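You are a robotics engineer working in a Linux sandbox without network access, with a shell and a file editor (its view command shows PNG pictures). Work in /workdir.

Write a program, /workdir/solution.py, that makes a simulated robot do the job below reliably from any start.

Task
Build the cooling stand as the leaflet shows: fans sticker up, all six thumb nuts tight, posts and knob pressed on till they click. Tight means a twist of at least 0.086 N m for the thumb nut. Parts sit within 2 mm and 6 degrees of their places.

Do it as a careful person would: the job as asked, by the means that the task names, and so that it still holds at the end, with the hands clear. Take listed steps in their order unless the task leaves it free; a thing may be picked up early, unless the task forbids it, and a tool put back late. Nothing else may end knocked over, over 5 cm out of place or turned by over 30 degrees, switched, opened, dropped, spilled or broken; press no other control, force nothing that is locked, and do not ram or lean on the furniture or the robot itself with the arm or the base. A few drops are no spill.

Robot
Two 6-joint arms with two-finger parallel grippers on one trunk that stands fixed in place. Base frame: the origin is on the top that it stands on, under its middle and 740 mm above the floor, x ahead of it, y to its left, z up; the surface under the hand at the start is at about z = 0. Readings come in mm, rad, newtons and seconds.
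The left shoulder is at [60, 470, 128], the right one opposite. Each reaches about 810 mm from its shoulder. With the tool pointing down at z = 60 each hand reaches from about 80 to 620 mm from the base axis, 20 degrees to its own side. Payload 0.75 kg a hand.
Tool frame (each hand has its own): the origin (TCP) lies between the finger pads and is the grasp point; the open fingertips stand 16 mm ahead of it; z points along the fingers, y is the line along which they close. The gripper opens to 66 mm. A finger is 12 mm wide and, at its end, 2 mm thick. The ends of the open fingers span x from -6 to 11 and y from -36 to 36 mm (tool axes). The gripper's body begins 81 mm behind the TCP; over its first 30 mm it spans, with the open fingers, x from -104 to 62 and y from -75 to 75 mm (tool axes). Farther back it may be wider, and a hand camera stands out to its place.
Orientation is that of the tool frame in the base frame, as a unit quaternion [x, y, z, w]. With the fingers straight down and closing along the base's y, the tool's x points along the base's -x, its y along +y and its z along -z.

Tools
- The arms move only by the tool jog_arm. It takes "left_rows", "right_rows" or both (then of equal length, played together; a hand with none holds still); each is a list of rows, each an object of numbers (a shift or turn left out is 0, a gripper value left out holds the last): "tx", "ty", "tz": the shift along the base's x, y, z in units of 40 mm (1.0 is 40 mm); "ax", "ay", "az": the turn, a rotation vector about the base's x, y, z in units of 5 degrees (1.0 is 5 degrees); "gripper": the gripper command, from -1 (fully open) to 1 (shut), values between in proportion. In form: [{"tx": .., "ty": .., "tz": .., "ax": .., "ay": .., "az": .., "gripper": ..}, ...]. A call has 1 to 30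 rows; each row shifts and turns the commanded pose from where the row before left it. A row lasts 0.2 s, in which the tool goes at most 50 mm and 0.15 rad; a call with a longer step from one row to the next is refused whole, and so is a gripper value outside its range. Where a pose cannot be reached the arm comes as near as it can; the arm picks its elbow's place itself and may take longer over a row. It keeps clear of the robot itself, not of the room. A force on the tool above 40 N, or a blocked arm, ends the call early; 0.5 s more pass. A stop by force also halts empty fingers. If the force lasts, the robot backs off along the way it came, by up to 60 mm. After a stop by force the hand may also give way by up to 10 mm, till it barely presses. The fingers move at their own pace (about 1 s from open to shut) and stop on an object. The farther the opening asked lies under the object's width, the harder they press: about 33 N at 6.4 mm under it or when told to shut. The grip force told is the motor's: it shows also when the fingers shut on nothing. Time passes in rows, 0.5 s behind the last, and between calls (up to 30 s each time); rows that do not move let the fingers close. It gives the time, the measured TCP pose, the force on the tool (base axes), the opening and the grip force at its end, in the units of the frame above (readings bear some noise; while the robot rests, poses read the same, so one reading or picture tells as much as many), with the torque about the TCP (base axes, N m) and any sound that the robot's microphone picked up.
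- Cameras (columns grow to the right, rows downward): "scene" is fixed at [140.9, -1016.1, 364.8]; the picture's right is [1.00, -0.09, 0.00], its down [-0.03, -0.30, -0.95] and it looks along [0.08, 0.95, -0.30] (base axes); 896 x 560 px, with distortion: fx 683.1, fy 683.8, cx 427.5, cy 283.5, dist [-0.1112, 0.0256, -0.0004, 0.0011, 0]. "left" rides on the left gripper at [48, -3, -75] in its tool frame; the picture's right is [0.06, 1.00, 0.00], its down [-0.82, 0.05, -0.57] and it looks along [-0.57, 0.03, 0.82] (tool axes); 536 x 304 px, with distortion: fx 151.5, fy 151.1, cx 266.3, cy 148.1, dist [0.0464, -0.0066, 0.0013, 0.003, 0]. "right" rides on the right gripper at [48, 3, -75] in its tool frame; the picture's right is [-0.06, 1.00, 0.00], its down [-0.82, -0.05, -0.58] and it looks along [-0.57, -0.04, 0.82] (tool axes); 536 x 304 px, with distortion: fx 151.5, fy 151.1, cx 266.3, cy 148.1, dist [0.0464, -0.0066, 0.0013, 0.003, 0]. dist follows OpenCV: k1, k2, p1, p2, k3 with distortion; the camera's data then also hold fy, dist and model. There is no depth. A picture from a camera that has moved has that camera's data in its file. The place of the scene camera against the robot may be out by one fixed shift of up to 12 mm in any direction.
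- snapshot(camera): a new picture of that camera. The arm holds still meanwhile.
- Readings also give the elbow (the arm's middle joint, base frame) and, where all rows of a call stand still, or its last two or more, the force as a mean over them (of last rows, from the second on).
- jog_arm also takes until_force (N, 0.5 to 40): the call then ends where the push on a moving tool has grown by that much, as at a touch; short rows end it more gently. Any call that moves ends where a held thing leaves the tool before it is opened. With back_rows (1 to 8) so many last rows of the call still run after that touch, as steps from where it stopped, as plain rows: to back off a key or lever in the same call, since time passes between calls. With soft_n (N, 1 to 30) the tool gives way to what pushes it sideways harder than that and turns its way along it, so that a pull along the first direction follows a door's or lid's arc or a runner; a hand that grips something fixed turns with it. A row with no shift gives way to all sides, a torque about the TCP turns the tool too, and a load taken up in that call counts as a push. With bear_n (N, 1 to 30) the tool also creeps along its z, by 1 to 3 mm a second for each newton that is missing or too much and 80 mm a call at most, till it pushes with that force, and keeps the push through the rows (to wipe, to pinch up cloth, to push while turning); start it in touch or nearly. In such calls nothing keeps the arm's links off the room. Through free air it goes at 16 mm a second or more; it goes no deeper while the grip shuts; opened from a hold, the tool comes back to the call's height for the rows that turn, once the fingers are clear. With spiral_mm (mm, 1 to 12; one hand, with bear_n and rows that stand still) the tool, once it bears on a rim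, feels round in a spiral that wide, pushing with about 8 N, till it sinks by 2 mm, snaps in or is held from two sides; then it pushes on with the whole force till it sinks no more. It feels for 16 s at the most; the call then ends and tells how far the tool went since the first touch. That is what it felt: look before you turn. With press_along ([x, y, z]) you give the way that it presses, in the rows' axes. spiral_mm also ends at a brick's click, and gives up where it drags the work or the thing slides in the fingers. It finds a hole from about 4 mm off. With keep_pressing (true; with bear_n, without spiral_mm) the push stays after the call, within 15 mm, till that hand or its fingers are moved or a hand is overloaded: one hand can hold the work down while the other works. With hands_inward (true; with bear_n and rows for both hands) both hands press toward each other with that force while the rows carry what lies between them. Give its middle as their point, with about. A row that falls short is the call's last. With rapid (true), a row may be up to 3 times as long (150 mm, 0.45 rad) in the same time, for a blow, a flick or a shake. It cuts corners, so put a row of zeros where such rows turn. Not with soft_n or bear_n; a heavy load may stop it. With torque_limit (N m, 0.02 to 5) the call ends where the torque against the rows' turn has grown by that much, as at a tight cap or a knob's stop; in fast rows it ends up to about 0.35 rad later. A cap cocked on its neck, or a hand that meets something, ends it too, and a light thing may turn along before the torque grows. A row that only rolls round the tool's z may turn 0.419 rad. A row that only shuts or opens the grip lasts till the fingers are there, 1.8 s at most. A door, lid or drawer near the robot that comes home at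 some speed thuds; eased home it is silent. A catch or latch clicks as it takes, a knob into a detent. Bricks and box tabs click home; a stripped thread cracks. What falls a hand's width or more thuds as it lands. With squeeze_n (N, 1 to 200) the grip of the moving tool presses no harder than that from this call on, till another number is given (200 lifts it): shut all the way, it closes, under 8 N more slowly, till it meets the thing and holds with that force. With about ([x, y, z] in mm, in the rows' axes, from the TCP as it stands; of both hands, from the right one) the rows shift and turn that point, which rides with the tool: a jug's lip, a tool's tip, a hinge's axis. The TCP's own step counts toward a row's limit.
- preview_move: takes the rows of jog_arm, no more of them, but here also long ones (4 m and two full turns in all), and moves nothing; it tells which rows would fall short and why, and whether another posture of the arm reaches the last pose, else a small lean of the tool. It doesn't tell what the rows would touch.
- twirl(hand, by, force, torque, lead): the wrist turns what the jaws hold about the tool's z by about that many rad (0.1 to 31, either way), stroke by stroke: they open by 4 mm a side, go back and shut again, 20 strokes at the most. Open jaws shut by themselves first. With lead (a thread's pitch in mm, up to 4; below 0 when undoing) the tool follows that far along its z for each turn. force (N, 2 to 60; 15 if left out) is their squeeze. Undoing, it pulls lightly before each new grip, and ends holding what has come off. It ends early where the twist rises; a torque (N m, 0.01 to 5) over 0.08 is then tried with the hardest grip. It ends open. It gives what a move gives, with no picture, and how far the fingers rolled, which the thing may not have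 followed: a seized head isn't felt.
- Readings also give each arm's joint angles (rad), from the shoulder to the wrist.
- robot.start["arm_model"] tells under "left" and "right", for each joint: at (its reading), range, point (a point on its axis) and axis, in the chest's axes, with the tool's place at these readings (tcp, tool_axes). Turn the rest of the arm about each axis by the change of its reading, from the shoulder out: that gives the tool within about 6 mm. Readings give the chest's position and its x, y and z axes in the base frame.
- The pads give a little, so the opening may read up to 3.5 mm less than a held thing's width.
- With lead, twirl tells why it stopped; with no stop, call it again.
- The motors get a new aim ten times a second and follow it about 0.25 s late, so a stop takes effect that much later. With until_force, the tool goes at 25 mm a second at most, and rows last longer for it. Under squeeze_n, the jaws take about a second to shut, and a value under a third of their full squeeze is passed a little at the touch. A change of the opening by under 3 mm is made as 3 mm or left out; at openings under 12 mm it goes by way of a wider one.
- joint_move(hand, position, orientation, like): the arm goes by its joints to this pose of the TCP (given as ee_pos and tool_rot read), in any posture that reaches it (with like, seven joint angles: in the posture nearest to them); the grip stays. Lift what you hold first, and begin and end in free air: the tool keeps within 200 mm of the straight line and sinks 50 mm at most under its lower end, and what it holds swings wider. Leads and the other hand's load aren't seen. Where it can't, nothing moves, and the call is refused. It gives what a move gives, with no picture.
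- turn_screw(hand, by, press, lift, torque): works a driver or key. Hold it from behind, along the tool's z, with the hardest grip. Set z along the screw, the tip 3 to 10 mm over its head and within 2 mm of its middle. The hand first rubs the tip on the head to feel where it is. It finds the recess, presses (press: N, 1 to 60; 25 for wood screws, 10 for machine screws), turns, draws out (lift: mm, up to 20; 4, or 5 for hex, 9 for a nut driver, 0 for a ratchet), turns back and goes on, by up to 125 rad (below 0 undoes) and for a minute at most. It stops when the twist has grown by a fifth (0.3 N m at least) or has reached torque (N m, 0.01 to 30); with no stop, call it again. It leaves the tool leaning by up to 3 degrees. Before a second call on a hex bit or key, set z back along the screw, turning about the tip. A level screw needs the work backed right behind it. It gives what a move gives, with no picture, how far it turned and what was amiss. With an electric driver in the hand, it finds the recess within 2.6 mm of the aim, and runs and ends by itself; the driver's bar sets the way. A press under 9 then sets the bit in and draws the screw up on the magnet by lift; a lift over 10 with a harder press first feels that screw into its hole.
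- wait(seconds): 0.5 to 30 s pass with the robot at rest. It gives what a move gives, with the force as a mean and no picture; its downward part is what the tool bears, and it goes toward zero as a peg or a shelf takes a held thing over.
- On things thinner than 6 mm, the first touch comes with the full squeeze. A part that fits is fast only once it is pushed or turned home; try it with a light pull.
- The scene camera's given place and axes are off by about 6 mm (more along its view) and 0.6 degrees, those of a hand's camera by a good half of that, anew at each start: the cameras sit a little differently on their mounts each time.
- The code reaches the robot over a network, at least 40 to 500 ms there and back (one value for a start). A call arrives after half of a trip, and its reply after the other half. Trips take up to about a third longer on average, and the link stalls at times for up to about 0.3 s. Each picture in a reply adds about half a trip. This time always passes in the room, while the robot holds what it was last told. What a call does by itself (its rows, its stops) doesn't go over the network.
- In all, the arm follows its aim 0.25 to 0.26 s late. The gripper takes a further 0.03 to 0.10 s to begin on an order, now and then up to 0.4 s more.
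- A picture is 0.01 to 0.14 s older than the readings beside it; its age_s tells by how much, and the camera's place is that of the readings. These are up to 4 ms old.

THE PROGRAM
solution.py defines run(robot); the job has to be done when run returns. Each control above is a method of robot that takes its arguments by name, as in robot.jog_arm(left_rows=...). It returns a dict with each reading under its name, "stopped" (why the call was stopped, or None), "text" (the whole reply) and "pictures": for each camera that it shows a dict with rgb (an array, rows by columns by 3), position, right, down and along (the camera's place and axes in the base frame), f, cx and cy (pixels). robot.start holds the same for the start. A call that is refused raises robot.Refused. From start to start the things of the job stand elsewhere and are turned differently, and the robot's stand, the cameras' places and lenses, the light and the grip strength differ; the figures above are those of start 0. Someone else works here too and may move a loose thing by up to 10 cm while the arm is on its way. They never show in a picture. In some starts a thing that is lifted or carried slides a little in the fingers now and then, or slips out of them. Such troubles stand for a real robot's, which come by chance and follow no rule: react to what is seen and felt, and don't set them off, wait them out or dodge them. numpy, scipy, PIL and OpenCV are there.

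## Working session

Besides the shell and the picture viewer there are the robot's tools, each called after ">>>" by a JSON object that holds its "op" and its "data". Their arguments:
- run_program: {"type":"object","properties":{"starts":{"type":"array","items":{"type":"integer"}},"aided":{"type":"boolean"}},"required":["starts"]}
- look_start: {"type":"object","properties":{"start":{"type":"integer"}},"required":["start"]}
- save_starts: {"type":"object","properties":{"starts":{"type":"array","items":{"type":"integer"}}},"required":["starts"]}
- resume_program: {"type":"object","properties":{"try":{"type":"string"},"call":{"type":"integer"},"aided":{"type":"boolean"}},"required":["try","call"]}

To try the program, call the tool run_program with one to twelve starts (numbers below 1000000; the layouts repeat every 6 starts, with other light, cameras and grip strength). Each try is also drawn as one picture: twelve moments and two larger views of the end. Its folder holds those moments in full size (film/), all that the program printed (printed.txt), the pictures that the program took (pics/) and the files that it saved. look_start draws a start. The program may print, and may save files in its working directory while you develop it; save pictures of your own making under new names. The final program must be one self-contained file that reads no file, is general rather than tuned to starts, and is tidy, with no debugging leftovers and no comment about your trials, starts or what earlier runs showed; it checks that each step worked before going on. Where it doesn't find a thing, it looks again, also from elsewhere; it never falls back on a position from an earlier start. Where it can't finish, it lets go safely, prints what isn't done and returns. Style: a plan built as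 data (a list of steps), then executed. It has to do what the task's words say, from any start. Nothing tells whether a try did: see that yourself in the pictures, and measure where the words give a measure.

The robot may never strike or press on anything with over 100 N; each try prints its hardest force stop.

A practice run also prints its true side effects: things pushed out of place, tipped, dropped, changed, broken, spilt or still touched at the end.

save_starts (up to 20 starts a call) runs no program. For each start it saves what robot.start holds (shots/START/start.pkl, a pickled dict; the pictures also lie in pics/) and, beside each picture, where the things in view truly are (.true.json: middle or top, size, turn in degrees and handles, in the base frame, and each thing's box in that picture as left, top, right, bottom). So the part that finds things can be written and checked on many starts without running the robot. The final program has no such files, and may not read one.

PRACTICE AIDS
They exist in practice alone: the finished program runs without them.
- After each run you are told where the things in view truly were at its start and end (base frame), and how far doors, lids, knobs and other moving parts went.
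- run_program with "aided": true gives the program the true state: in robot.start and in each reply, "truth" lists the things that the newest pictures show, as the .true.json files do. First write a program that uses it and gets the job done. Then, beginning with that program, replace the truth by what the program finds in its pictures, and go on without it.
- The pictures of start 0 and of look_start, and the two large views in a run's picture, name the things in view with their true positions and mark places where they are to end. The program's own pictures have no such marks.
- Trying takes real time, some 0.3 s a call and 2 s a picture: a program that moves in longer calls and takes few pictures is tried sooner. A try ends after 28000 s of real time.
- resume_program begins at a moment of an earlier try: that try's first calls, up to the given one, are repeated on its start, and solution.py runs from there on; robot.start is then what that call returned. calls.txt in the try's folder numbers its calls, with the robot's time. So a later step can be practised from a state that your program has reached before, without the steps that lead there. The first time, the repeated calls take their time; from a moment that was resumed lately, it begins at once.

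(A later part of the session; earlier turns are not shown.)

```bash
cd /workdir/dev; cat src/35_parts.py src/40_arm.py
```

```text
# ---------------------------------------------------------------------------- the parts

# A part's frame lies in the middle of its top face.
WORK_AREA = ((50.0, 500.0), (-555.0, 175.0))
CORNER_HOLES = [np.array([x, y, 0.0]) for x in (-20, 20) for y in (-20, 20)]
HUES = {"orange": (12, 40, 0.40), "brass": (37, 66, 0.42), "red": (-18, 13, 0.38),
        "blue": (200, 242, 0.42), "green": (110, 162, 0.22)}  # from, to, least saturation
MAP_STEP = 1.5


def colour_layers(picture):
    """The gray image, then for each of HUES where the picture has that colour."""
    hue, saturation, _ = cv2.split(cv2.cvtColor(picture.rgb, cv2.COLOR_RGB2HSV))
    layers = {name: (((hue - low) % 360 < high - low) & (saturation > least)).astype(np.float32)
              for name, (low, high, least) in HUES.items()}
    return dict(layers, gray=picture.gray)


class TopView:
    """A picture's layers as seen from straight above, for things of a given height."""

    def __init__(self, picture, centre, reach):
        self.picture, self.layers = picture, colour_layers(picture)
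        self.axes = [np.arange(max(low - 45, middle - reach - 45), min(high, middle + reach) + 45,
                               MAP_STEP) for middle, (low, high) in zip(centre, WORK_AREA)]
        self.pixels = {}

    def ring(self, layer, z, inner, outer, hidden=0.0):
        """The layer's mean over a ring round every place; hidden where little of the ring shows."""
        if z not in self.pixels:
            pixels = self.picture.project(plane_grid(*self.axes, z))
            self.pixels[z] = pixels, self.picture.shows(pixels).astype(np.float32)
        pixels, shown = self.pixels[z]
        span = np.arange(-int(outer / MAP_STEP), int(outer / MAP_STEP) + 1) * MAP_STEP
        distance = np.hypot(*np.meshgrid(span, span))
        kernel = ((distance >= inner) & (distance <= outer)).astype(np.float32)
        total, cover = (cv2.filter2D(image, -1, kernel / kernel.sum())
                        for image in (sample(self.layers[layer], pixels, cv2.INTER_LINEAR) * shown, shown))
        return np.where(cover > 0.6, total / np.maximum(cover, 0.1), hidden)

    def peaks(self, score, count):
        tops = (score >= cv2.dilate(score, np.ones((13, 13)))) & (score > 0.35)
        rows, columns = np.nonzero(tops)
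        places = []
        for k in np.argsort(-score[rows, columns]):
            place = np.array([self.axes[0][columns[k]], self.axes[1][rows[k]]])
            if all(norm(place - other) > 12 for other in places):
                places.append(place)
        return places[:count]


def darker(inner, outer):
    return 1 - (inner + 3) / (outer + 3)


def filter_score(view):
    contrast = darker(view.ring("gray", 8, 0, 18, 255), view.ring("gray", 8, 22, 26))
    rim = view.ring("orange", 8, 22, 26) - view.ring("orange", 8, 0, 18)
    return np.minimum(1.3 * rim, 5 * contrast)


def fan_score(view):
    blades = view.ring("gray", 15, 12, 21, 255)
    around = np.minimum(view.ring("gray", 15, 0, 8), view.ring("gray", 15, 24, 29))
    return np.minimum(1.5 * darker(blades, around), 1.5 * view.ring("green", 15, 0, 8))


def guard_score(view):
    coloured = sum(view.ring(layer, 12, 0, 28) for layer in ("orange", "blue", "green"))
    contrast = darker(view.ring("gray", 12, 0, 26, 255), view.ring("gray", 12, 33, 42))
    return np.minimum(1.8 * contrast, 1.8 - 3 * coloured)


def nut_score(view):
    return view.ring("brass", 12, 0, 7) - 2 * view.ring("brass", 8, 13, 17)


def knob_score(view):
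    return view.ring("red", 15, 0, 10) - 2 * view.ring("red", 10, 19, 23)


def post_score(view):
    side = (view.ring("blue", 3, 0, 6) + view.ring("blue", 20, 0, 6)) / 2
    cap = darker(view.ring("gray", 48, 0, 9, 255), view.ring("gray", 48, 13, 18))
    return 0.5 * side + 0.9 * np.clip(cap, 0, 0.6) - 0.6 * view.ring("blue", 48, 0, 9)


def silhouette(points, out, height, camera):
    """A prism's outline: its upper edge where the camera is inside it, else its lower edge."""
    outside = ((camera - points) * out).sum(1) > 0
    return points - outside[:, None] * height * UP


HOLE_EDGES = [circle_edges(hole, 2.15, 10, False) for hole in CORNER_HOLES]
FILTER_EDGES = np.vstack([circle_edges(np.zeros(3), 21.9, 48, False)] + HOLE_EDGES)
FAN_EDGES = np.vstack([circle_edges(np.zeros(3), 23.0, 48, False)] + HOLE_EDGES)
SQUARE_OUTLINE = rounded_outline(25, 25, 4.5, 2.5)


def guard_edges(camera):
    points, out = SQUARE_OUTLINE
    return edges(silhouette(points, out, 3, camera), -out)


def cylinder_edges(radius, height, camera):
    out = heading((np.arange(32) + 0.5) * np.pi / 16)
    rows = [edges(silhouette(radius * out, out, height, camera), out)]
    distance = norm(camera[:2])
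    if distance > 2 * radius:
        for side in (-1, 1):
            graze = heading(np.arctan2(camera[1], camera[0]) + side * np.arccos(radius / distance))
            depths = np.arange(2, height - 1, 4.0)
            rows.append(edges(radius * graze - depths[:, None] * UP, graze, UP))
    return np.vstack(rows)


def mixed(*weights):
    return lambda picture: picture.rgb @ np.float32(weights)


def tint(*weights):
    """How strongly a colour shows, in light and in shade alike."""
    return lambda picture: 100 * (picture.rgb @ np.float32(weights)) / (picture.gray + 12)


@dataclass(frozen=True)
class Kind:
    name: str
    square: bool
    width: float
    height: float
    rests_at: float  # the height of its underside as it is laid out
    grip_depth: float  # how far the fingertips reach below its top
    image: callable  # makes of a picture the image in which its edges show best
    edges: callable
    score: callable

    def corners(self, pose):
        angles = np.arange(8) * np.pi / 4 + np.pi / 4
        rim = heading(angles[::2]) * np.sqrt(2) if self.square else heading(angles) * 1.08
        return apply(pose, np.r_[rim * self.width / 2, rim * self.width / 2 - self.height * UP])


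FILTER = Kind("dust filter", True, 50, 8, 0, 5.5, mixed(0.7, 0.3, 0), lambda _: FILTER_EDGES, filter_score)
FAN = Kind("fan", True, 50, 15, 0, 11, mixed(0.3, 0.5, 0.2), lambda _: FAN_EDGES, fan_score)
GUARD = Kind("finger guard", True, 50, 3, 9, 5.5, mixed(0.2, 0.7, 0.1), guard_edges, guard_score)
NUT = Kind("thumb nut", False, 14.6, 12, 0, 8.5, tint(1, 0, -1),
           lambda camera: cylinder_edges(7.2, 12, camera), nut_score)
POST = Kind("post", False, 20, 48, 0, 20, mixed(-0.2, -0.8, 0),
            lambda camera: cylinder_edges(10, 48, camera), post_score)
KNOB = Kind("knob", False, 22, 15, 0, 11, tint(1, -1, 0),
            lambda camera: cylinder_edges(11, 15, camera), knob_score)
KINDS = (FILTER, FAN, GUARD, NUT, POST, KNOB)


@dataclass(eq=False)
class Sighting:
    kind: Kind
    pose: np.ndarray
    support: float
    distance: float

    @property
    def place(self):
        return self.pose[:2, 3]


def fit_part(picture, kind, pose, spread, reaches):
    spread = np.array(spread, float)
    if not kind.square:
        spread[5] = 1e-4
    return fit_edges(picture, kind.image(picture), kind.edges, pose, spread, reaches, 4.0)


def match_square(picture, kind, place, z):
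    """A square part's pose near place, by the best match of its pattern."""
    image = {FILTER: picture.rgb @ np.float32((1, 0, -1)), FAN: picture.gray,
             GUARD: -60 * np.log(picture.gray + 5)}[kind]
    span = np.arange(-48, 48.1, 1.0)
    grid = plane_grid(place[0] + span, place[1] + span, z)
    view, shown = picture.top_view(image, grid)
    patch = plane_grid(span[12:-12], span[12:-12], 0)
    radius, slots = norm(patch, axis=-1), 0
    if kind is GUARD:
        slots = 0.5 * correlation(4 * picture.top_view(-picture.rgb[..., 2], grid)[0], shown,
                                  np.cos((radius - 7.6) * 2 * np.pi / 4.15), (radius > 4) & (radius < 22))
    guesses = []
    for yaw in np.arange(0, 90, 6) * DEG:
        local = np.abs(patch @ rotation(UP * yaw))[..., :2]
        outside = local.max(-1) - 25
        pattern = outside < 0
        weights = (outside < 4) * (radius > 17) * 1.0
        if kind is not GUARD:
            pattern &= (radius > 23) & (norm(local - 20, axis=-1) > 2.5)
            weights[outside > 0] *= 0.4
        score = (correlation(view, shown, pattern, weights) + slots)[36:-36, 36:-36]
        best = np.unravel_index(score.argmax(), score.shape)
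        guesses.append((score[best], level(*grid[36:-36, 36:-36][best], yaw)))
    return max(guesses, key=lambda guess: guess[0])


def find_parts(picture, kinds, centre, reach):
    """The parts of these kinds that stand on the table within reach of centre."""
    view, found = TopView(picture, centre, reach), []
    if min(len(axis) for axis in view.axes) < 30:
        return found
    for kind in kinds:
        z = kind.rests_at + kind.height
        for place in view.peaks(kind.score(view).astype(np.float32), 8):
            distance = norm(np.r_[place, z] - picture.pose[:3, 3])
            if (norm(place - centre) > reach or distance > 1.8 * (picture.pose[2, 3] - z)
                    or any(not low < value < high for value, (low, high) in zip(place, WORK_AREA))):
                continue
            match, pose = match_square(picture, kind, place, z) if kind.square else (1, level(*place, z))
            if match < (0.5 if kind is GUARD else 0.35):
                continue
            widths = np.array([2, 2, 0] if kind.square else [4, 2, 0]) * picture.focal[0] / distance
            fit = fit_part(picture, kind, pose, (3, 3, 1.5, 0.01, 0.01, 0.1), np.maximum(widths, 1.5))
            if fit.support < 0.6 or fit.matched < 20 or kind is GUARD and tinted(picture, fit.pose):
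                continue
            pose = along_rails(picture, fit.pose) if kind is GUARD else fit.pose
            found.append(Sighting(kind, pose, fit.support * min(match, 1), distance))
    return found


def along_rails(picture, pose):
    """A guard's pose, with its x along the wooden rails that it lies on."""
    points = [(a * x, b * y, -3) for a in (-1, 1) for b in (-1, 1) for x in (28, 32, 36) for y in (9, 13)]

    def wood(trial):
        colours = sample(picture.rgb, picture.project(apply(trial, [points])))[0]
        return np.maximum(colours[:, 0] - colours[:, 2], 0).sum()

    return max((pose, pose @ level(0, 0, 0, np.pi / 2)), key=wood)


def tinted(picture, pose):
    """Whether the frame of a square part is of a strong colour."""
    points = [(a * x, b * y, 0) for a in (-1, 1) for b in (-1, 1) for x, y in ((22, 14), (14, 22))]
    colour = np.median(sample(picture.rgb, picture.project(apply(pose, [points])))[0], 0)
    return np.ptp(colour) > 0.4 * colour.max()


# ---------------------------------------------------------------------------- the arms

REAL_JOINTS = [0, 1, 3, 4, 5, 6]
FULL_OPENING = 66.0
TIP = 16.0  # the fingertips stand this far ahead of the tool's origin


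class Chain:
    """An arm's nominal kinematics, which its readings follow."""

    def __init__(self, model, chest):
        self.zero = np.array(model["at"])[REAL_JOINTS]
        self.limits = np.array(model["range"])[REAL_JOINTS]
        self.points = np.array(model["point"])[REAL_JOINTS] + chest
        axes = np.array(model["axis"])[REAL_JOINTS]
        self.axes = axes / norm(axes, axis=1)[:, None]
        self.home = frame(np.array(model["tcp"]) + chest,
                          Rotation.from_matrix(np.array(model["tool_axes"]).T).as_matrix())

    def links(self, q):
        """The tool's pose, and each joint's point and axis."""
        pose, points, axes = np.eye(4), [], []
        for point, axis, angle in zip(self.points, self.axes, q - self.zero):
            points.append(apply(pose, point))
            axes.append(pose[:3, :3] @ axis)
            turn = rotation(axis * angle)
            pose = pose @ frame(point - turn @ point, turn)
        return pose @ self.home, np.array(points), np.array(axes)

    def pose(self, q):
        return self.links(q)[0]

    def jacobian(self, q):
        pose, points, axes = self.links(q)
        return pose, np.r_[np.cross(axes, pose[:3, 3] - points).T, axes.T]

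    def shoulder_load(self, q):
        """Roughly the weight's torque on the shoulder (N m), less that at half reach."""
        pose, points, axes = self.links(q)
        masses = np.array([0.4, 0.775, 0.575, 0.6])
        places = np.array([points[1], points[2], points[4], apply(pose, (-10, 0, -80))])
        return np.cross(masses @ (places - points[1]), -9.81e-3 * UP) @ axes[1] - 4.4

    def solve(self, goal, q):
        """The joint angles near q that give this pose, or None."""
        q = np.array(q)
        for _ in range(40):
            pose, jacobian = self.jacobian(q)
            error = np.r_[goal[:3, 3] - pose[:3, 3], rotation_vector(goal[:3, :3] @ pose[:3, :3].T)]
            step = np.linalg.lstsq(jacobian, error, rcond=None)[0]
            size = np.abs(step).max()
            if size < 1e-6:
                return q
            q += step * min(1, 0.4 / size)
        return None


class Calibration:
    """How the true arm differs from its readings, learnt from views of the base.

    The unknowns are the joints' offsets (6), the shoulder's sag (1), the camera's place on the
    hand (6), the arm's place in the world (6) and the base's x, y and yaw.
    """

    SPREAD = np.r_[0.03, 0.02, 0.02, 0.06, 0.06, 0.06, 0.001, [5] * 3, [0.007] * 3,
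                   20, 20, 5, 0.012, 0.012, 0.005]
    VIEW_NOISE = np.diag(np.array([0.25] * 3 + [0.0012] * 3) ** 2)

    def __init__(self, chain, given_eye):
        self.chain, self.given_eye = chain, given_eye
        self.foot = frame(chain.points[0] * (1, 1, 0))
        self.views = []
        self.adopt(np.zeros(22))

    def adopt(self, values):
        self.values = values
        self.eye = self.given_eye @ twist(values[7:13])
        self.mount = self.foot @ twist(values[13:19]) @ inverse(self.foot)

    def error(self, load):
        return self.values[:6] + np.eye(6)[1] * self.values[6] * load

    def tool(self, q, load=None):
        load = self.chain.shoulder_load(q) if load is None else load
        return self.mount @ self.chain.pose(q + self.error(load))

    def solve(self, goal, q):
        true = self.chain.solve(inverse(self.mount) @ goal, q + self.values[:6])
        return None if true is None else true - self.error(self.chain.shoulder_load(true))

    def add(self, q, picture, fit):
        self.views.append((q, self.chain.shoulder_load(q), inverse(picture.pose) @ fit.pose,
                           np.linalg.inv(fit.information + 1e-6 * np.eye(6)) + self.VIEW_NOISE))

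    def update(self, base, base_spread):
        """Fits the unknowns to all views and returns the base's pose."""
        spread = np.r_[self.SPREAD, base_spread]
        whiten = [np.linalg.cholesky(np.linalg.inv(view[3])).T for view in self.views]

        def placed(values):
            return base @ level(values[19], values[20], 0, values[21])

        def misfit(scaled):
            self.adopt(scaled * spread)
            return np.concatenate([
                scale @ untwist(inverse(placed(self.values)) @ self.tool(q, load) @ self.eye @ seen)
                for (q, load, seen, _), scale in zip(self.views, whiten)])

        scaled = np.r_[self.values[:19], 0, 0, 0] / spread
        for turn in range(4):
            miss = misfit(scaled)
            slopes = np.stack([(misfit(scaled + e) - miss) / 1e-5 for e in np.eye(22) * 1e-5], 1)
            weights = 1 / (1 + (miss / 3) ** 2) if turn > 1 else np.ones(len(miss))
            scaled -= np.linalg.solve(slopes.T @ (slopes * weights[:, None]) + np.eye(22),
                                      slopes.T @ (weights * miss) + scaled)
        self.scatter = np.median(np.abs(misfit(scaled)))
        return placed(self.values)


class Lag:
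    """How far each joint's aim must lead it: a bias, and a friction band in the way it moves."""

    def __init__(self, chain):
        self.chain = chain
        self.state = np.c_[[0, -0.002, -0.010, 0, 0, 0], [4, 15.6, 9, 4, 4.5, 3.6] * np.array(1e-3)]
        self.covariance = np.array([np.diag([0.008, 0.1 * band]) ** 2 for band in self.state[:, 1]])

    def lead(self, q, ways):
        lead = self.state[:, 0] + ways * self.state[:, 1]
        lead[1] += self.chain.shoulder_load(q) * (ways[1] * 0.0017 - 0.004)
        return lead

    def learn(self, surprise, ways, travel):
        self.covariance[:, 0, 0] += (0.01 * travel) ** 2 + 0.0005 ** 2
        for joint in np.flatnonzero(ways):
            row, covariance = np.array([1, ways[joint]]), self.covariance[joint]
            gain = covariance @ row / (row @ covariance @ row + (0.002 if joint < 3 else 0.004) ** 2)
            self.state[joint] += gain * np.clip(surprise[joint], -0.03, 0.03)
            covariance -= np.outer(gain, row @ covariance)


class Arm:
    """Moves one arm in the world frame, making up for its soft joints and its false readings."""

    def __init__(self, robot, side):
        self.robot, self.side = robot, side
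        start = robot.start
        self.chain = Chain(start["arm_model"][side], np.array(start["chest position"]))
        self.shoulder = self.chain.points[1]
        self.lag = Lag(self.chain)
        self.aim, self.adrift = self.chain.home, False
        self.white = np.ones(3)
        self.take(start)
        eye = inverse(self.read_pose()) @ self.camera_reading(start["pictures"][side])
        self.calibration = Calibration(self.chain, eye)

    @staticmethod
    def camera_reading(data):
        axes = Rotation.from_matrix(np.c_[data["right"], data["down"], data["along"]])
        return frame(data["position"], axes.as_matrix())

    def read(self, name):
        return self.reply[f"{self.side}_{name}"]

    def read_pose(self):
        return frame(self.read("ee_pos"), Rotation.from_quat(self.read("tool_rot")).as_matrix())

    def take(self, reply):
        self.reply = reply
        joints = np.array(self.read("joint angles"))[REAL_JOINTS]
        finer = self.chain.solve(self.read_pose(), joints)
        self.q = joints if finer is None else finer
        self.opening = self.read("gripper_width")
        return reply

    @property
    def tool(self):
        return self.calibration.tool(self.q)

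    def look(self):
        data = self.robot.snapshot(camera=self.side)["pictures"][self.side]
        q = self.chain.solve(self.camera_reading(data) @ inverse(self.calibration.given_eye), self.q)
        self.q = self.q if q is None else q
        picture = Picture(data, self.tool @ self.calibration.eye, self.white)
        picture.hide_fingers(self.tool, self.opening, 3 if len(self.calibration.views) > 5 else 9)
        return picture

    def bearing(self, place):
        return np.arctan2(place[1] - self.shoulder[1], place[0] - self.shoulder[0])

    def solve(self, goal):
        """The joint readings at which the tool truly has this pose, or None if out of reach."""
        bearing = self.bearing(goal[:3, 3])
        spin = wrapped(bearing - yaw_of(goal) + np.pi)
        q = self.calibration.solve(goal, np.array([bearing, 0.2, 1.6, 0, 1.3, spin]))
        if q is None or (np.abs(q - self.chain.limits.mean(1))
                         > np.diff(self.chain.limits)[:, 0] / 2 - 0.06).any():
            return None
        wrist = self.chain.links(q)[1]
        stretched = norm(wrist[2] - wrist[1]) + norm(wrist[4] - wrist[2])
        return q if norm(wrist[4] - wrist[1]) < 0.98 * stretched else None

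    @staticmethod
    def row(start, end, count=1):
        values = np.r_[(end[:3, 3] - start[:3, 3]) / 40,
                       rotation_vector(end[:3, :3] @ start[:3, :3].T) / (5 * DEG)] / count
        return dict(zip(("tx", "ty", "tz", "ax", "ay", "az"), values.tolist()))

    def allowed(self, goals):
        """Whether the robot would go through these poses without shying from its own body."""
        angles = [self.solve(goal) for goal in goals]
        if any(q is None for q in angles):
            return False
        poses = [self.aim] + [self.chain.pose(q) for q in angles]
        rows = [self.row(start, end) for start, end in zip(poses, poses[1:])]
        try:
            return "fall short" not in self.robot.preview_move(**{self.side + "_rows": rows})["text"]
        except self.robot.Refused:
            return False

    def send(self, poses, opening=None, **options):
        """Plays poses of the readings' frame as rows."""
        rows = []
        for pose in poses:
            count = int(max(norm(pose[:3, 3] - self.aim[:3, 3]) / 49,
                            norm(rotation_vector(pose[:3, :3] @ self.aim[:3, :3].T)) / 0.147)) + 1
            rows += [self.row(self.aim, pose, count) for _ in range(count)]
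            self.aim = pose
        if opening is not None:
            rows[0]["gripper"] = float(np.clip(1 - 2 * opening / FULL_OPENING, -1, 1))
        for first in range(0, len(rows), 30):
            reply = self.take(self.robot.jog_arm(**{self.side + "_rows": rows[first:first + 30]},
                                                 **options))
            if reply["stopped"] or "out of reach" in reply["text"]:
                self.resume()
                raise Failed(f"the {self.side} arm stopped: {reply['stopped'] or 'out of reach'}")
        return reply

    def resume(self):
        """Takes up the aim again, roughly, after the robot has moved it by itself."""
        self.aim = self.chain.pose(self.q + self.lag.lead(self.q, np.zeros(6)))
        self.adrift = True

    def anchor(self):
        """Makes the aim exactly known again; the hand has to be in free air."""
        aim = self.chain.pose(self.q + self.lag.lead(self.q, np.zeros(6)))
        try:
            self.take(self.robot.joint_move(hand=self.side, position=aim[:3, 3].tolist(),
                                            orientation=Rotation.from_matrix(aim[:3, :3]).as_quat().tolist(),
                                            like=list(self.read("joint angles"))))
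            self.aim, self.adrift = aim, False
        except self.robot.Refused:
            pass

    def follow(self, path, opening=None, free=True):
        """Leads the joints along a path, then rests the aim amid their friction bands."""
        start, ways, aims = self.q, np.zeros(6), []
        for before, q in zip([start] + path, path):
            ways = np.where(np.abs(q - before) > 2e-4, np.sign(q - before), ways)
            aims.append(q + self.lag.lead(q, ways))
        aims += [aims[-1], aims[-1], path[-1] + self.lag.lead(path[-1], np.zeros(6))]
        self.send([self.chain.pose(aim) for aim in aims], opening)
        if free and not self.adrift:
            self.lag.learn(path[-1] - self.q, ways, np.abs(path[-1] - start).max())

    def move(self, *goals, opening=None, step=30.0, free=True):
        """Goes through the poses on straight lines, with a short rest at each corner."""
        path, pose, q = [], self.tool, self.q
        for goal in goals:
            path += path[-1:]
            shift = goal[:3, 3] - pose[:3, 3]
            turn = rotation_vector(goal[:3, :3] @ pose[:3, :3].T)
            count = int(max(norm(shift) / step, norm(turn) / 0.12)) + 1
            for part in np.arange(1, count + 1) / count:
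                q = self.calibration.solve(
                    frame(pose[:3, 3] + part * shift, rotation(part * turn) @ pose[:3, :3]), q)
                if q is None:
                    raise Failed(f"the {self.side} arm cannot reach that far")
                path.append(q)
            pose = goal
        self.follow(path, opening, free)

    def route(self, goal, height):
        """The poses of a way to goal that keeps the tool at or above height."""
        start, end = (raised(pose, max(height - pose[2, 3], 0)) for pose in (self.tool, goal))
        q = self.solve(goal)
        if q is None:
            raise Failed(f"the {self.side} arm cannot reach that far")
        middle = (start[:3, 3] + end[:3, 3]) / 2
        unwind = [pointing_down(middle, self.bearing(middle))] if abs(q[5] - self.q[5]) > 2 else []
        return [start] + unwind + [end, goal]

    def travel(self, goal, height, opening=None):
        if self.adrift:
            self.move(self.route(goal, height)[0])
            self.anchor()
        self.move(*self.route(goal, height), opening=opening)

    def settle(self, goal, point=(0, 0, TIP), tolerance=0.5, tries=4):
        """Brings a point of the tool exactly over its goal; the wrist makes the last corrections."""
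        wanted = self.calibration.solve(goal, self.q)
        if wanted is None:
            raise Failed(f"the {self.side} arm cannot reach that far")
        for turn in range(tries + 1):
            tool = self.tool
            error = apply(goal, point) - apply(tool, point)
            lean = rotation_vector(goal[:3, :3] @ tool[:3, :3].T)
            if turn == tries or (np.hypot(norm(error[:2]), 20 * lean[2]) < tolerance
                                 and abs(error[2]) < 1 + tolerance and norm(lean) < 0.012 + 0.01 * tolerance):
                return norm(error[:2])
            step = wanted - self.q
            step[np.abs(step) < np.array([3, 3, 3, 0, 0, 3]) * (1e-3 if turn < 2 else 1.5e-3)] = 0
            for _ in range(2):
                here = apply(self.calibration.tool(self.q + step), point)
                slopes = np.stack([(apply(self.calibration.tool(self.q + step + e), point) - here)
                                   for e in np.eye(6)[3:5] * 1e-4], 1) / 1e-4
                step[3:5] += np.linalg.solve(slopes[:2], (apply(goal, point) - here)[:2])
            step[np.abs(step) < 0.8e-3] = 0
            self.follow([self.q + step])

    def swing(self, q, rise):
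        """The joint angles after the shoulder alone has raised the tool by rise."""
        return q + np.eye(6)[1] * rise / self.chain.jacobian(q)[1][2, 1]

    def bear(self, force, rows=({},) * 5, **options):
        """Lets the robot press the tool straight down, by feel."""
        lower = self.calibration.solve(raised(self.tool, -20), self.q)
        way = self.chain.pose(lower)[:3, 3] - self.chain.pose(self.q)[:3, 3]
        reply = self.take(self.robot.jog_arm(**{self.side + "_rows": list(rows)}, bear_n=force,
                                             press_along=(way / norm(way)).tolist(), **options))
        self.resume()
        return reply

    def grip(self, opening, **options):
        self.send([self.aim], opening, **options)
        return self.opening
```

```bash
cd /workdir/dev; cat src/50_bench.py src/60_builder.py
```

```text
# ---------------------------------------------------------------------------- the table

TRAVEL_Z = 95.0  # nothing on the table reaches this high
EASEL_FOOT = 470.0  # the leaflet leans back at 60 degrees from here or farther out

# Points on the outside of a finger (the +y one, shut) and of the gripper's body, in the tool frame.
FINGER_SKIN = np.array([(x, y, z) for z, y in ((16, 3), (6, 7), (-6, 12), (-22, 19), (-36, 31), (-50, 42))
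                        for x in (-7, 2, 11)], float)
BODY_SKIN = np.array([(x, side * y, -81) for x, y in ((62, 0), (62, 25), (20, 75), (-20, 75), (-104, 22))
                      for side in (-1, 1)], float)


def hand_points(opening):
    finger = FINGER_SKIN + (0, opening / 2, 0)
    return np.vstack([finger, finger * (1, -1, 1), BODY_SKIN])


def gap_to(points, pose, half, square):
    """How far points are from an upright block or cylinder with its top face at pose."""
    local = apply(inverse(pose), points)
    aside = (np.abs(local[:, :2]) - half).max(1) if square else norm(local[:, :2], axis=1) - half
    return np.maximum(aside, local[:, 2])


class Bench:
    """What is known of the table: the base, the parts that lie about and the steps that are built."""

    def __init__(self, shoulders):
        self.shoulders = shoulders
        self.base = None
        self.loose = []
        self.built = []

    def seat(self, step):
        return self.base @ frame(step.seat)

    def under_base(self, place):
        return gap_to(np.r_[place, 0][None], self.base, PLATE_HALF, True)[0] < 0

    def hide_built(self, picture):
        for step in self.built:
            picture.hide(step.kind.corners(self.seat(step)), 2)

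    def note(self, picture, kinds, centre, reach):
        """Enters the loose parts that the picture shows, and returns them."""
        self.hide_built(picture)
        entered = []
        for part in find_parts(picture, kinds, centre, reach):
            rivals = [other for other in self.loose
                      if norm(other.place - part.place) < 0.42 * (other.kind.width + part.kind.width)]
            if not self.under_base(part.place) and all(
                    part.support / part.distance > other.support / other.distance for other in rivals):
                self.loose = [other for other in self.loose if other not in rivals] + [part]
                entered.append(part)
        return [part for part in entered if part in self.loose]

    def clearance(self, points, ignored=None):
        """How near the points come to anything but the table and the ignored part."""
        bodies = [(self.base, PLATE_HALF, True), (frame((0, 0, 400)), 45, False)]
        for shoulder in self.shoulders:
            bodies += [(frame(shoulder * (1, 1, 0) + height * UP), radius, False)
                       for radius, height in ((100, 20), (62, 400))]
        bodies += [(self.base @ frame(stud + STUD_HEIGHT * UP), 2, False) for stud in STUDS]
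        bodies += [(self.seat(step), step.kind.width / 2, step.kind.square) for step in self.built]
        bodies += [(part.pose, part.kind.width / 2, part.kind.square)
                   for part in self.loose if part is not ignored]
        easel = (EASEL_FOOT - points[:, 0]) * np.sin(60 * DEG) + points[:, 2] * np.cos(60 * DEG)
        return min(easel.min(), *(gap_to(points, *body).min() for body in bodies))


# ---------------------------------------------------------------------------- the job

@dataclass(frozen=True, eq=False)
class Step:
    name: str
    kind: Kind
    seat: np.ndarray  # where the middle of the part's top face ends, in the base's frame
    pin: float  # the height of the stud or peg that it goes over
    fasten: str  # the builder's method that takes it home from there


def make_plan():
    plan, top = [], 0.0
    for kind in (FILTER, FAN, GUARD):
        top += kind.height
        plan += [Step(f"{kind.name} {number}", kind, station + top * UP, STUD_HEIGHT, "slide_down")
                 for number, station in enumerate(STATIONS, 1)]
    for kind, places, floor, pin, fasten in ((NUT, STUDS, top, STUD_HEIGHT, "screw_down"),
                                             (POST, PEGS, 0, PEG_HEIGHT, "press_home"),
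                                             (KNOB, [SHAFT], 0, PEG_HEIGHT, "press_home")):
        plan += [Step(f"{kind.name} {number}", kind, place + (floor + kind.height) * UP, pin, fasten)
                 for number, place in enumerate(places, 1)]
    return plan


# Views of the base: the point on it (x, y), the camera's distance, its yaw, pitch and roll in degrees.
CALIBRATION_VIEWS = [
    (0, 10, 250, 0, -8, 0), (0, 10, 230, 35, 0, 8), (40, 10, 200, 60, -10, -10), (-60, 10, 190, 20, 18, 0),
    (-70, 10, 190, -25, 0, 18), (0, 10, 200, -55, -5, 0), (70, 10, 190, -25, 15, -15),
    (80, 10, 180, 15, -22, -5), (0, 10, 175, 0, 5, 22), (-20, 10, 175, 10, -25, 0),
    (0, 10, 175, 0, 20, -15), (0, 10, 260, 10, 10, 0)]
# Views of the table: distance and bearing from the right shoulder, and pitch.
SURVEY_VIEWS = [(190, 55, -10), (190, -25, -10), (380, -5, 0), (380, 62, 0), (580, 45, 15), (580, 75, 15)]


def viewing(target, distance, yaw, pitch=0.0, roll=0.0):
    """The tool pose whose camera has the target in the part of its picture clear of the fingers."""
    pose = pointing_down((0, 0, 0), yaw, pitch, roll)
    return frame(target - apply(pose, (48 - 0.26 * distance, 0, -75 + 0.966 * distance)), pose[:3, :3])


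def holding(kind, top, yaw, pitch):
    """The tool pose that has a part between its fingertips; top is the middle of its top face."""
    axes = pointing_down((0, 0, 0), yaw, pitch)[:3, :3]
    depth = kind.grip_depth - 5 * abs(np.sin(pitch))
    pads = top - 0.6 * depth * UP
    return frame(pads - (TIP - 0.4 * depth) * axes[:, 2], axes)


class Builder:
    def __init__(self, robot):
        self.left, self.right = Arm(robot, "left"), Arm(robot, "right")
        self.bench = Bench([self.left.shoulder, self.right.shoulder])
        self.held = None  # the held part, its pose in the tool frame

    # ------------------------------------------------------------ looking

    def park(self, arm):
        arm.travel(pointing_down((330, 0.88 * arm.shoulder[1], 270)), 150)

    def calibrate(self, arm):
        bench, calibration, whites = self.bench, arm.calibration, []
        base_spread = (100, 100, 1) if arm is self.right else (0.1, 0.1, 0.0005)
        for x, y, distance, yaw, pitch, roll in CALIBRATION_VIEWS:
            target = apply(bench.base, (x, y, 0))
            target -= max(norm((target - arm.shoulder)[:2]) - 620, 0) * heading(arm.bearing(target))
            facing = yaw_of(bench.base) + np.pi / 2 if arm is self.right else arm.bearing(target)
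            view = viewing(target, distance, facing + yaw * DEG, pitch * DEG, roll * DEG)
            back = frame(target, rotation(heading(arm.bearing(target) - np.pi / 2) * 5 * DEG)) @ frame(-target)
            for _ in range(10):
                if arm.solve(view) is not None:
                    break
                view = back @ view
            else:
                continue
            arm.travel(view, 120)
            picture = arm.look()
            fit = fit_edges(picture, picture.gray, base_edges, bench.base, [15, 15, 15, 0.08, 0.08, 0.08],
                            (7, 5, 3, 2, 1.5))
            if fit.support < 0.7:
                fit = search_base(picture)
            if fit.support > 0.7:
                calibration.add(arm.q, picture, fit)
                bench.base = calibration.update(bench.base, base_spread)
                pixels = picture.project(apply(fit.pose, plane_grid(np.arange(-40, 41, 20), [-25], 0)))
                whites += list(sample(picture.rgb, pixels)[0][picture.shows(pixels)])
        if len(calibration.views) < 7:
            raise Failed(f"the {arm.side} camera does not see the base well enough")
        arm.white = arm.white * np.median(whites / np.mean(whites, 1)[:, None], 0)

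    def find_base(self):
        arm = self.right
        for place in ((260, -220), (260, -350), (260, -100)):
            arm.travel(viewing(np.r_[place, PLATE_Z], 300, 0, -8 * DEG), 150)
            picture = arm.look()
            fit = search_base(picture)
            if fit.support > 0.7:
                arm.calibration.add(arm.q, picture, fit)
                self.bench.base = arm.calibration.update(level(*fit.pose[:2, 3], PLATE_Z, yaw_of(fit.pose)),
                                                         (100, 100, 1))
                return
        raise Failed("the base is not in sight")

    def survey(self):
        arm = self.right
        self.bench.loose = []
        for reach, bearing, pitch in SURVEY_VIEWS:
            target = arm.shoulder * (1, 1, 0) + reach * heading(bearing * DEG)
            arm.travel(viewing(target, 320, bearing * DEG, pitch * DEG), 150)
            self.bench.note(arm.look(), KINDS, target[:2], 400)

    # ------------------------------------------------------------ taking parts

    def grasps(self, arm, part):
        """The ways to take a part as (cost, yaw, pitch), the best first."""
        kind, bearing, ways = part.kind, arm.bearing(part.place), []
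        turns = (0, 180) if kind is GUARD else range(0, 360, 90 if kind.square else 15)
        hand = hand_points(self.opening_for(kind))
        for turn, pitch in itertools.product(turns, (0, -8, 8, -15, 15, -22, 22)):
            yaw = (yaw_of(part.pose) if kind.square else bearing) + turn * DEG
            spin = abs(wrapped(yaw - bearing)) / DEG
            tool = holding(kind, part.pose[:3, 3], yaw, pitch * DEG)
            if spin < 155 and arm.solve(raised(tool, TRAVEL_Z + 40)) is not None and arm.solve(tool) is not None:
                room = self.bench.clearance(apply(tool, hand), part)
                cost = max(0, 12 - room) + 3 * max(0, 4 - room) + 0.02 * spin
                ways.append((cost + abs(pitch) * (1.0 if kind is NUT else 0.3), yaw, pitch * DEG))
        return sorted(ways)

    @staticmethod
    def opening_for(kind):
        return min(kind.width + 16, FULL_OPENING)

    @staticmethod
    def travel_height(kind):
        return TRAVEL_Z + TIP + max(kind.height - kind.grip_depth, 0)

    def choose_grasp(self, arm, part):
        for _, yaw, pitch in self.grasps(arm, part)[:25]:
            tool = holding(part.kind, part.pose[:3, 3], yaw, pitch)
            inward = frame(-6 * heading(arm.bearing(part.place)))
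            if arm.allowed([inward @ pose for pose in arm.route(tool, self.travel_height(part.kind))[1:]]):
                return yaw, pitch
        raise Failed(f"no way to take the {part.kind.name}")

    def pick(self, arm, part):
        kind, bench = part.kind, self.bench
        yaw, pitch = self.choose_grasp(arm, part)
        hover = raised(holding(kind, part.pose[:3, 3], yaw, pitch), kind.grip_depth + 25)
        arm.travel(hover, self.travel_height(kind), self.opening_for(kind))
        picture = arm.look()
        bench.loose.remove(part)
        seen = [other for other in bench.note(picture, [kind], part.place, 130)
                if norm(other.place - part.place) < 12]
        if not seen:
            raise Failed(f"the {kind.name} is not where it was")
        turned = wrapped(yaw_of(seen[0].pose) - yaw, np.pi / 2) if kind.square else 0
        part = seen[0]
        top = np.r_[part.place, kind.rests_at + kind.height]
        if arm is self.right:
            top = fit_part(picture, kind, level(*top, yaw + turned), (3, 3, 0.02, 0.001, 0.001, 0.05), (2, 1.5)).pose[:3, 3]
        else:
            top = part.pose[:3, 3]
        tool = holding(kind, top, yaw + turned, pitch)
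        arm.move(raised(tool, kind.grip_depth + 8))
        arm.settle(raised(tool, kind.grip_depth + 4), tolerance=0.8, tries=3)
        arm.move(tool, step=8, free=False)
        arm.settle(tool, tolerance=0.8, tries=3)
        bench.loose.remove(part)
        opening = arm.grip(0)
        if not kind.width - 4.5 < opening < kind.width + 2:
            arm.grip(self.opening_for(kind))
            raise Failed(f"the fingers did not close on the {kind.name}")
        pose = inverse(arm.tool) @ level(*top, yaw_of(arm.tool) + np.pi)
        pose[1, 3] = 0
        self.held = Sighting(kind, pose, 1, 0)
        arm.move(raised(arm.tool, 25), step=10, free=False)

    def relay(self, part):
        """The left arm brings a part within reach of the right one."""
        arm, bench, kind = self.left, self.bench, part.kind
        self.park(self.right)
        if not arm.calibration.views:
            self.calibrate(arm)
        self.pick(arm, part)
        spots = []
        for x, y in itertools.product(np.arange(100, 420, 15.0), np.arange(-120, 120, 15.0)):
            beyond = [max(0, norm((x, y) - each.shoulder[:2]) - 545) for each in (self.left, self.right)]
            pose = level(x, y, kind.height, arm.bearing((x, y)))
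            rim = np.array([x, y, 0]) + (kind.width / 2 + 12) * heading(np.arange(12) * np.pi / 6)
            spots.append((0.15 * sum(beyond) + max(0, 20 - bench.clearance(rim)), len(spots), pose))
        for _, _, pose in sorted(spots)[:30]:
            tool = pose @ inverse(self.held.pose)
            if arm.allowed(arm.route(tool, self.travel_height(kind))[1:]):
                arm.travel(raised(tool, 15), self.travel_height(kind))
                arm.settle(raised(tool, 6), tolerance=1, tries=2)
                arm.move(raised(tool, -1), step=4, free=False)
                self.release(arm)
                bench.loose.append(Sighting(kind, pose, 0.5, 300))
                self.park(arm)
                return bench.loose[-1]
        raise Failed(f"no room to lay the {kind.name} down")

    def release(self, arm):
        arm.grip(self.opening_for(self.held.kind))
        arm.move(raised(arm.tool, self.held.kind.grip_depth + 20), step=10, free=False)
        self.held = None

    def fetch(self, kind):
        if not any(part.kind is kind for part in self.bench.loose):
            self.survey()
        choices = [(min([way[0] for way in self.grasps(self.right, part)[:1]] + [100]) - 10 * part.support, part)
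                   for part in self.bench.loose if part.kind is kind]
        if not choices:
            raise Failed(f"no {kind.name} is in sight")
        part = min(choices, key=lambda choice: choice[0])[1]
        ways = self.grasps(self.right, part)
        if (not ways or ways[0][2] > 10 * DEG) and self.grasps(self.left, part):
            part = self.relay(part)
        self.pick(self.right, part)

    # ------------------------------------------------------------ putting parts on

    def measure(self, arm):
        """Measures the held part in the fingers and the base in one picture; returns the base's pose."""
        held, picture = self.held, arm.look()
        fit = fit_part(picture, held.kind, arm.tool @ held.pose, (3, 1, 2, 0.01, 0.1, 0.02) if held.kind.square else (3, 1, .05, .003, .003, .02), (7, 5, 3, 2, 1.5))
        note('   support', round(fit.support, 2), fit.matched)
        if fit.support < 0.3:
            raise Failed(f"the {held.kind.name} is not seen in the fingers")
        held.pose = inverse(arm.tool) @ fit.pose
        picture.hide(held.kind.corners(fit.pose))
        self.bench.hide_built(picture)
        fit = fit_edges(picture, picture.gray, base_edges, self.bench.base, (3, 3, 0.5, 0.002, 0.002, 0.02),
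                        (5, 3, 2, 1.5))
        if fit.support < 0.6:
            raise Failed("the base is not where it was")
        self.bench.base = level(*fit.pose[:2, 3], PLATE_Z, yaw_of(fit.pose))
        return fit.pose

    def mount(self, step):
        arm, kind, base = self.right, step.kind, self.bench.base
        bearing = arm.bearing(self.bench.seat(step)[:3, 3])
        turn = wrapped(bearing - yaw_of(base))
        turn -= wrapped(turn, np.pi / 2)
        touching = level(*step.seat[:2], step.pin + kind.height, turn)
        underside = lambda: apply(self.held.pose, -kind.height * UP)
        arm.travel(raised(base @ touching @ inverse(self.held.pose), 10), self.travel_height(kind))
        for _ in range(1):
            base = self.measure(arm)
            goal = frame(-0.4 * heading(bearing)) @ base @ touching @ inverse(self.held.pose)
            above = arm.calibration.tool(arm.swing(arm.solve(goal), 3))
            arm.settle(above, underside())
        arm.follow([arm.swing(arm.q, goal[2, 3] - arm.tool[2, 3] - depth) for depth in (0, 2)], free=False)
        getattr(self, step.fasten)(step, goal)

    def slide_down(self, step, touching):
        arm = self.right
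        arm.bear(5)
        if arm.tool[2, 3] > touching[2, 3] - 3.5:
            arm.bear(10, spiral_mm=3.5)
        else:
            arm.bear(10, [{}] * 15)
        travel = step.pin - step.seat[2] + step.kind.height - max(step.kind.grip_depth - step.kind.height, 0)
        note('   short', travel - (touching[2, 3] - arm.tool[2, 3]))
        if arm.tool[2, 3] > touching[2, 3] - 4:
            raise Failed(f"the {step.kind.name} did not go over its studs")
        self.release(arm)

    def screw_down(self, step, touching):
        arm = self.right
        note('   nut at', arm.tool[:3, 3] - touching[:3, 3])
        arm.bear(5)
        note('   nut at', arm.tool[:3, 3] - touching[:3, 3])
        arm.look()
        for _ in range(4):
            arm.take(arm.robot.twirl(hand=arm.side, by=31, lead=0.7, torque=0.12))
            arm.resume()
            note('   twirl', arm.robot.n, arm.tool[:3, 3] - touching[:3, 3], brief(arm.reply))
            arm.look()
            if arm.reply["stopped"]:
                break
        self.release(arm)

    def press_home(self, step, touching):
        arm = self.right
        for force in (5, 15, 22, 30):
            arm.bear(force, [{}] * 8)
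            note('   pressed', force, arm.tool[:3, 3] - touching[:3, 3])
        arm.look()
        self.release(arm)

    def perform(self, step):
        if self.held is None:
            self.fetch(step.kind)
        self.mount(step)
        self.bench.built.append(step)
```

```bash
cd /workdir/dev; cat log.py e6.py e8.py e9.py util.py tr.sh mk.sh vw.py vc.py
```

```text
# ---- dev only
import pickle, os, time, sys, io, traceback
np.set_printoptions(precision=2, suppress=True, linewidth=200)
def show(T):
    x = untwist(T); return np.r_[x[:3], np.degrees(x[3:])]
TRACE = open('trace.txt', 'w')
def note(*a):
    print(*a, file=TRACE); TRACE.flush()
class Logged:
    def __init__(s, robot):
        s._r = robot; s.start = robot.start; s.Refused = robot.Refused; s.log = []; s.n = 0; s.tag = None; s.truth = robot.start.get('truth')
    def __getattr__(s, name):
        if name.startswith('__'): raise AttributeError(name)
        f = getattr(s._r, name)
        def call(**k):
            s.n += 1
            r = f(**k)
            if 'truth' in r: s.truth = r['truth']
            fr = sys._getframe(1); where = []
            while fr: where.append(fr.f_code.co_name); fr = fr.f_back
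            s.log.append(dict(n=s.n, name=name, k=k, tag=s.tag, where=where[:8], r={a: b for a, b in r.items() if a != 'pictures'}))
            return r
        return call
PICS = []; BUILDER = []
_look = Arm.look
def look(s):
    _snap = s.robot.snapshot; got = {}
    class R:
        def snapshot(_, **k):
            got['r'] = _snap(**k); return got['r']
    keep = s.robot; s.robot = R()
    try: p = _look(s)
    finally: s.robot = keep
    d = dict(got['r']['pictures'][s.side]); d['rgb'] = np.asarray(d['rgb'], np.uint8)
    B = BUILDER[0] if BUILDER else None
    PICS.append(dict(n=keep.n, tag=keep.tag, by=sys._getframe(1).f_code.co_name, data=d, pose=p.pose.copy(), tool=s.tool, q=s.q.copy(), opening=s.opening, side=s.side, white=s.white, truth=got['r'].get('truth'),
                     base=B and B.bench.base, built=B and [t.name for t in B.bench.built], held=B and B.held and (B.held.kind.name, B.held.pose.copy())))
    return p
Arm.look = look
def save(robot, **extra):
    pickle.dump(dict(log=robot.log, pics=PICS, start=robot.start, **extra), open('log.pkl', 'wb'))
def dump_state(B, n):
    def arm(a): return dict(aim=a.aim, adrift=a.adrift, white=a.white, lag=(a.lag.state.copy(), a.lag.covariance.copy()), values=a.calibration.values, views=list(a.calibration.views), reply={k: v for k, v in a.reply.items() if k != 'pictures'})
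    S = dict(left=arm(B.left), right=arm(B.right), base=B.bench.base, loose=[(p.kind.name, p.pose, p.support, p.distance) for p in B.bench.loose], built=[t.name for t in B.bench.built], held=B.held and (B.held.kind.name, B.held.pose), n=n, start=B.right.robot.start)
    os.makedirs('states', exist_ok=True); pickle.dump(S, open(f'states/{n}.pkl', 'wb'))
def load_state(robot, path, plan):
    S = pickle.load(open(path, 'rb')); robot.start = S['start']; robot.n = S['n']; B = Builder(robot); K = {k.name: k for k in KINDS}
    for a in (B.left, B.right):
        d = S[a.side]; a.aim = d['aim']; a.adrift = d['adrift']; a.white = d['white']; a.lag.state, a.lag.covariance = d['lag']; a.calibration.adopt(d['values']); a.calibration.views = d['views']; a.take(d['reply'])
    B.bench.base = S['base']; B.bench.loose = [Sighting(K[k], p, s, d) for k, p, s, d in S['loose']]; B.bench.built = [t for t in plan if t.name in S['built']]
    B.held = S['held'] and Sighting(K[S['held'][0]], S['held'][1], 1, 0)
    return B
def traced(cls, name, after):
    f = getattr(cls, name)
    def g(s, *a, **k):
        r = f(s, *a, **k); after(s, r, *a, **k); return r
    setattr(cls, name, g)
traced(Arm, 'settle', lambda s, r, goal, *a, **k: note('   settle', s.robot.n, round(r, 2), 'dz', round(s.tool[2, 3] - goal[2, 3], 2), 'lean', np.degrees(rotation_vector(goal[:3, :3] @ s.tool[:3, :3].T))))
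traced(Arm, 'grip', lambda s, r, o, **k: note('   grip', s.robot.n, o, '->', r, s.read('grip_force'), 'tool', s.tool[:3, 3]))
def brief(r): return {k: v for k, v in r.items() if k not in ('truth', 'text', 'pictures', 'right_tool_rot', 'right_elbow', 'right_joint angles', 'right_ee_pos') and not k.startswith(('left', 'chest', 'right joints')) and v is not None}
traced(Arm, 'bear', lambda s, r, force, *a, **k: note('   bear', s.robot.n, force, brief(r)))
traced(Builder,'measure',lambda s,r,arm: note('   measure',arm.robot.n,'held',show(s.held.pose@twist([0,0,0,0,np.pi,0])),'base',show(r)))
traced(Builder,'choose_grasp',lambda s,r,arm,p: note('  grasp',arm.side,p.kind.name,p.pose[:3,3],np.degrees(r)))
def run(robot):
    robot=Logged(robot); B=Builder(robot); BUILDER.append(B); plan=make_plan()
    try:
        B.park(B.left); B.find_base(); B.calibrate(B.right); B.survey(); dump_state(B,robot.n)
        note('survey',robot.n,[(p.kind.name,p.place.round(),round(p.support,2)) for p in B.bench.loose])
        for step in plan:
            for attempt in range(4):
                robot.tag=step.name; note(step.name,robot.n)
                try:
                    B.perform(step); break
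                except Failed as f:
                    note('  FAILED',robot.n,f); print(step.name,f); B.right.look()
                    B.right.move(raised(B.right.tool,15),free=False)
            else: return
            B.right.look(); dump_state(B,robot.n)
    finally: save(robot)
traced(Builder,'measure',lambda s,r,arm: note('   measure',arm.robot.n,'held',show(s.held.pose@twist([0,0,0,0,np.pi,0])),'base',show(r)))
traced(Builder,'choose_grasp',lambda s,r,arm,p: note('  grasp',arm.side,p.kind.name,p.pose[:3,3],np.degrees(r)))
def run(robot):
    robot=Logged(robot); plan=make_plan(); B=load_state(robot,'/workdir/runs/013_start1/states/423.pkl',plan); BUILDER.append(B)
    try:
        for step in plan[9:11]+plan[15:17]+plan[19:]:
            for attempt in range(2):
                robot.tag=step.name; note(step.name,robot.n)
                try:
                    B.perform(step); break
                except Failed as f:
                    note('  FAILED',robot.n,f); print(step.name,f); B.right.look()
                    B.right.move(raised(B.right.tool,15),free=False)
            else: return
            B.right.look(); dump_state(B,robot.n)
    finally: save(robot)
def run(robot):
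    robot=Logged(robot); L,R=Arm(robot,'left'),Arm(robot,'right'); rows=[]
    b=[t for t in robot.start['truth'] if 'base' in t['name']][0]; base=level(*b['centre'][:2],28,b['yaw']*DEG)
    try:
        L.move(pointing_down((330,400,220),0))
        c=apply(base,(-65,-40,0)); T=pointing_down(c+(0,0,70),R.bearing(c)); R.move(raised(T,80),T,opening=0)
        for k in range(20):
            z=R.tool[2,3]; R.move(raised(T,-4*k-4),free=False)
            if R.tool[2,3]>T[2,3]-4*k-4+4: break
        R.move(raised(T,R.tool[2,3]-T[2,3]+1),free=False); q0=R.q.copy(); b0=R.lag.lead(q0,np.zeros(6))
        def go(d):
            aim=q0+b0+np.array(d)*1e-3; R.send([R.chain.pose(aim)]*4)
            J=R.chain.jacobian(R.q)[1].copy(); J[:3]*=1e-3; W=np.r_[R.read('mean force'),R.read('moment')]
            rows.append((aim-R.q,-J.T@W)); note(d,'moved',((R.q-q0)*1e3).round(),'e',((aim-R.q)*1e3).round(),'tau',-J.T@W,'F',W[:3],R.tool[:3,3])
        for d in [(0,0,0),(15,0,0),(30,0,0),(30,15,0),(45,25,0),(60,35,0),(75,45,0),(75,55,0),(75,35,0),(60,35,0),(60,35,10),(60,35,20),(60,35,-10),(60,35,-20),(60,35,0),(30,20,0),(0,0,0)]: go([0,d[0],d[1],0,d[2],0])
        for j in (0,3,5):
            for a in (0,10,20,-10,-20): go(np.array([0,60,35,0,0,0])+np.eye(6)[j]*a)
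        go([0]*6); E=np.array([r[0] for r in rows]); Tq=np.array([r[1] for r in rows])
        for j in range(6): p=np.polyfit(E[:,j],Tq[:,j],1); print(j,p,np.std(Tq[:,j]-np.polyval(p,E[:,j])).round(3),b0[j]*1e3)
        R.move(raised(T,30))
    finally: save(robot)
import sys,pickle,glob,importlib,types,json
import numpy as np,cv2
np.set_printoptions(precision=2,suppress=True,linewidth=220)
S=types.ModuleType('S'); sys.modules['S']=S
exec(compile(''.join(open(f).read() for f in sorted(glob.glob('/workdir/dev/src/*.py'))),'S','exec'),S.__dict__)
globals().update({k:v for k,v in S.__dict__.items() if not k.startswith('__')})
from lib0 import sheet,plot
np.set_printoptions(precision=2,suppress=True,linewidth=220)
def show(T):
    x=untwist(T); return np.r_[x[:3],np.degrees(x[3:])]
class U(pickle.Unpickler):
    def find_class(s,m,n):
        return getattr(S,n) if hasattr(S,n) and not m.startswith(('numpy','builtins','scipy')) else super().find_class(m,n)
def load(run): return U(open(glob.glob(f'/workdir/runs/{run}*/log.pkl')[0],'rb')).load()
def pic(p,margin=3):
    P=Picture(p['data'],p['pose'],p.get('white',(1,1,1))); P.hide_fingers(p['tool'],p['opening'],margin); P.tool=p['tool']; return P
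def u8(a): return np.clip(a,0,255).astype(np.uint8)
def big(a,s): return cv2.resize(u8(a),None,fx=s,fy=s,interpolation=cv2.INTER_CUBIC)
def crop(P,point,half,s):
    u,v=P.project(np.array(point,float)); return big(cv2.getRectSubPix(u8(P.rgb),(2*half,2*half),(float(round(u)+.5),float(round(v)+.5))),s)
def rowpose(T,row):
    g=lambda k:row.get(k,0)
    return frame(T[:3,3]+40*np.array([g('tx'),g('ty'),g('tz')]),rotation(5*DEG*np.array([g('ax'),g('ay'),g('az')]))@T[:3,:3])
def recal(D,side='right'):
    class Rb: start=D['start']
    a=Arm(Rb,side); a.calibration.adopt(D['values'])
    for p in D['pics']:
        if p['side']==side: p['tool']=a.calibration.tool(p['q']); p['pose']=p['tool']@a.calibration.eye
    if 'white' not in D['pics'][0]:
        w=[]
        for p in D['pics'][:13]:
            P=pic(p); uv=P.project(apply(D['base'],[(x,-25,0) for x in (-40,-20,0,20,40)])); w+=list(sample(P.rgb,uv[:,None])[:,0][P.shows(uv)])
        w=np.array(w); w=np.median(w/w.mean(1)[:,None],0)
        for p in D['pics']: p['white']=w
    return a
#!/bin/sh
cat /workdir/runs/$1*/trace.txt | sed "s/right_//g; s/stopped in row [0-9]* (right hand): //; s/; the commanded pose is now the measured one//; s/the right tool went since the first touch/went/; s/'//g; s/  */ /g; s/moment: \[[^]]*\], //; s/wrist_force/F/; s/gripper_width/w/; s/grip_force/gf/"
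#!/bin/sh
# mk.sh [extra files]: joins src/*.py and the extras into solution.py
cd /workdir/dev; cat src/*.py "$@" > ../solution.py
# vw.py run n1 n2 ... [-s scale] [-c cols]: sheet of logged pictures by call number
from util import *
a=sys.argv[1:]; sc=1.3; cols=2
if '-s' in a: i=a.index('-s'); sc=float(a[i+1]); del a[i:i+2]
if '-c' in a: i=a.index('-c'); cols=int(a[i+1]); del a[i:i+2]
D=load(a[0])
if len(a)==1: print([(p['n'],p['by']) for p in D['pics']])
else: sheet([cv2.putText(big(p['data']['rgb'],sc),f"{p['n']} {p['tag']} {p['by']}",(5,18),0,.6,(255,255,0),1) for p in D['pics'] if str(p['n']) in a[1:]],cols)
# vc.py run:n ... : crops round the fingertips with the held model drawn
from util import *
ims=[]; C={}; K={k.name:k for k in KINDS}; s=4; half=60
for a in sys.argv[1:]:
    if a[0]=='h': half=int(a[1:]); s=240//half; continue
    run,ns=a.split(':'); D=C.setdefault(run,None) or load(run); C[run]=D
    for p in D['pics']:
        if str(p['n']) in ns.split(','):
            P=pic(p); c=apply(p['tool'],(0,0,12)); u,v=np.round(P.project(c)).astype(int)
            g=cv2.copyMakeBorder(u8(P.rgb*1.3),100,100,100,100,0); im=big(g[100+v-half:100+v+half,100+u-half:100+u+half],s)
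            if p['held']:
                k=K[p['held'][0]]; T=p['tool']@p['held'][1]
                for x in P.project(apply(T,k.edges(apply(inverse(T),P.pose[:3,3]))[:,:3])): cv2.circle(im,(int((x[0]-u+half+.5)*s),int((x[1]-v+half+.5)*s)),1,(0,255,0),-1)
            ims.append(cv2.putText(im,f"{p['n']} {p['tag']} {p['by']}",(5,18),0,.6,(255,255,0),1))
sheet(ims,3)
```

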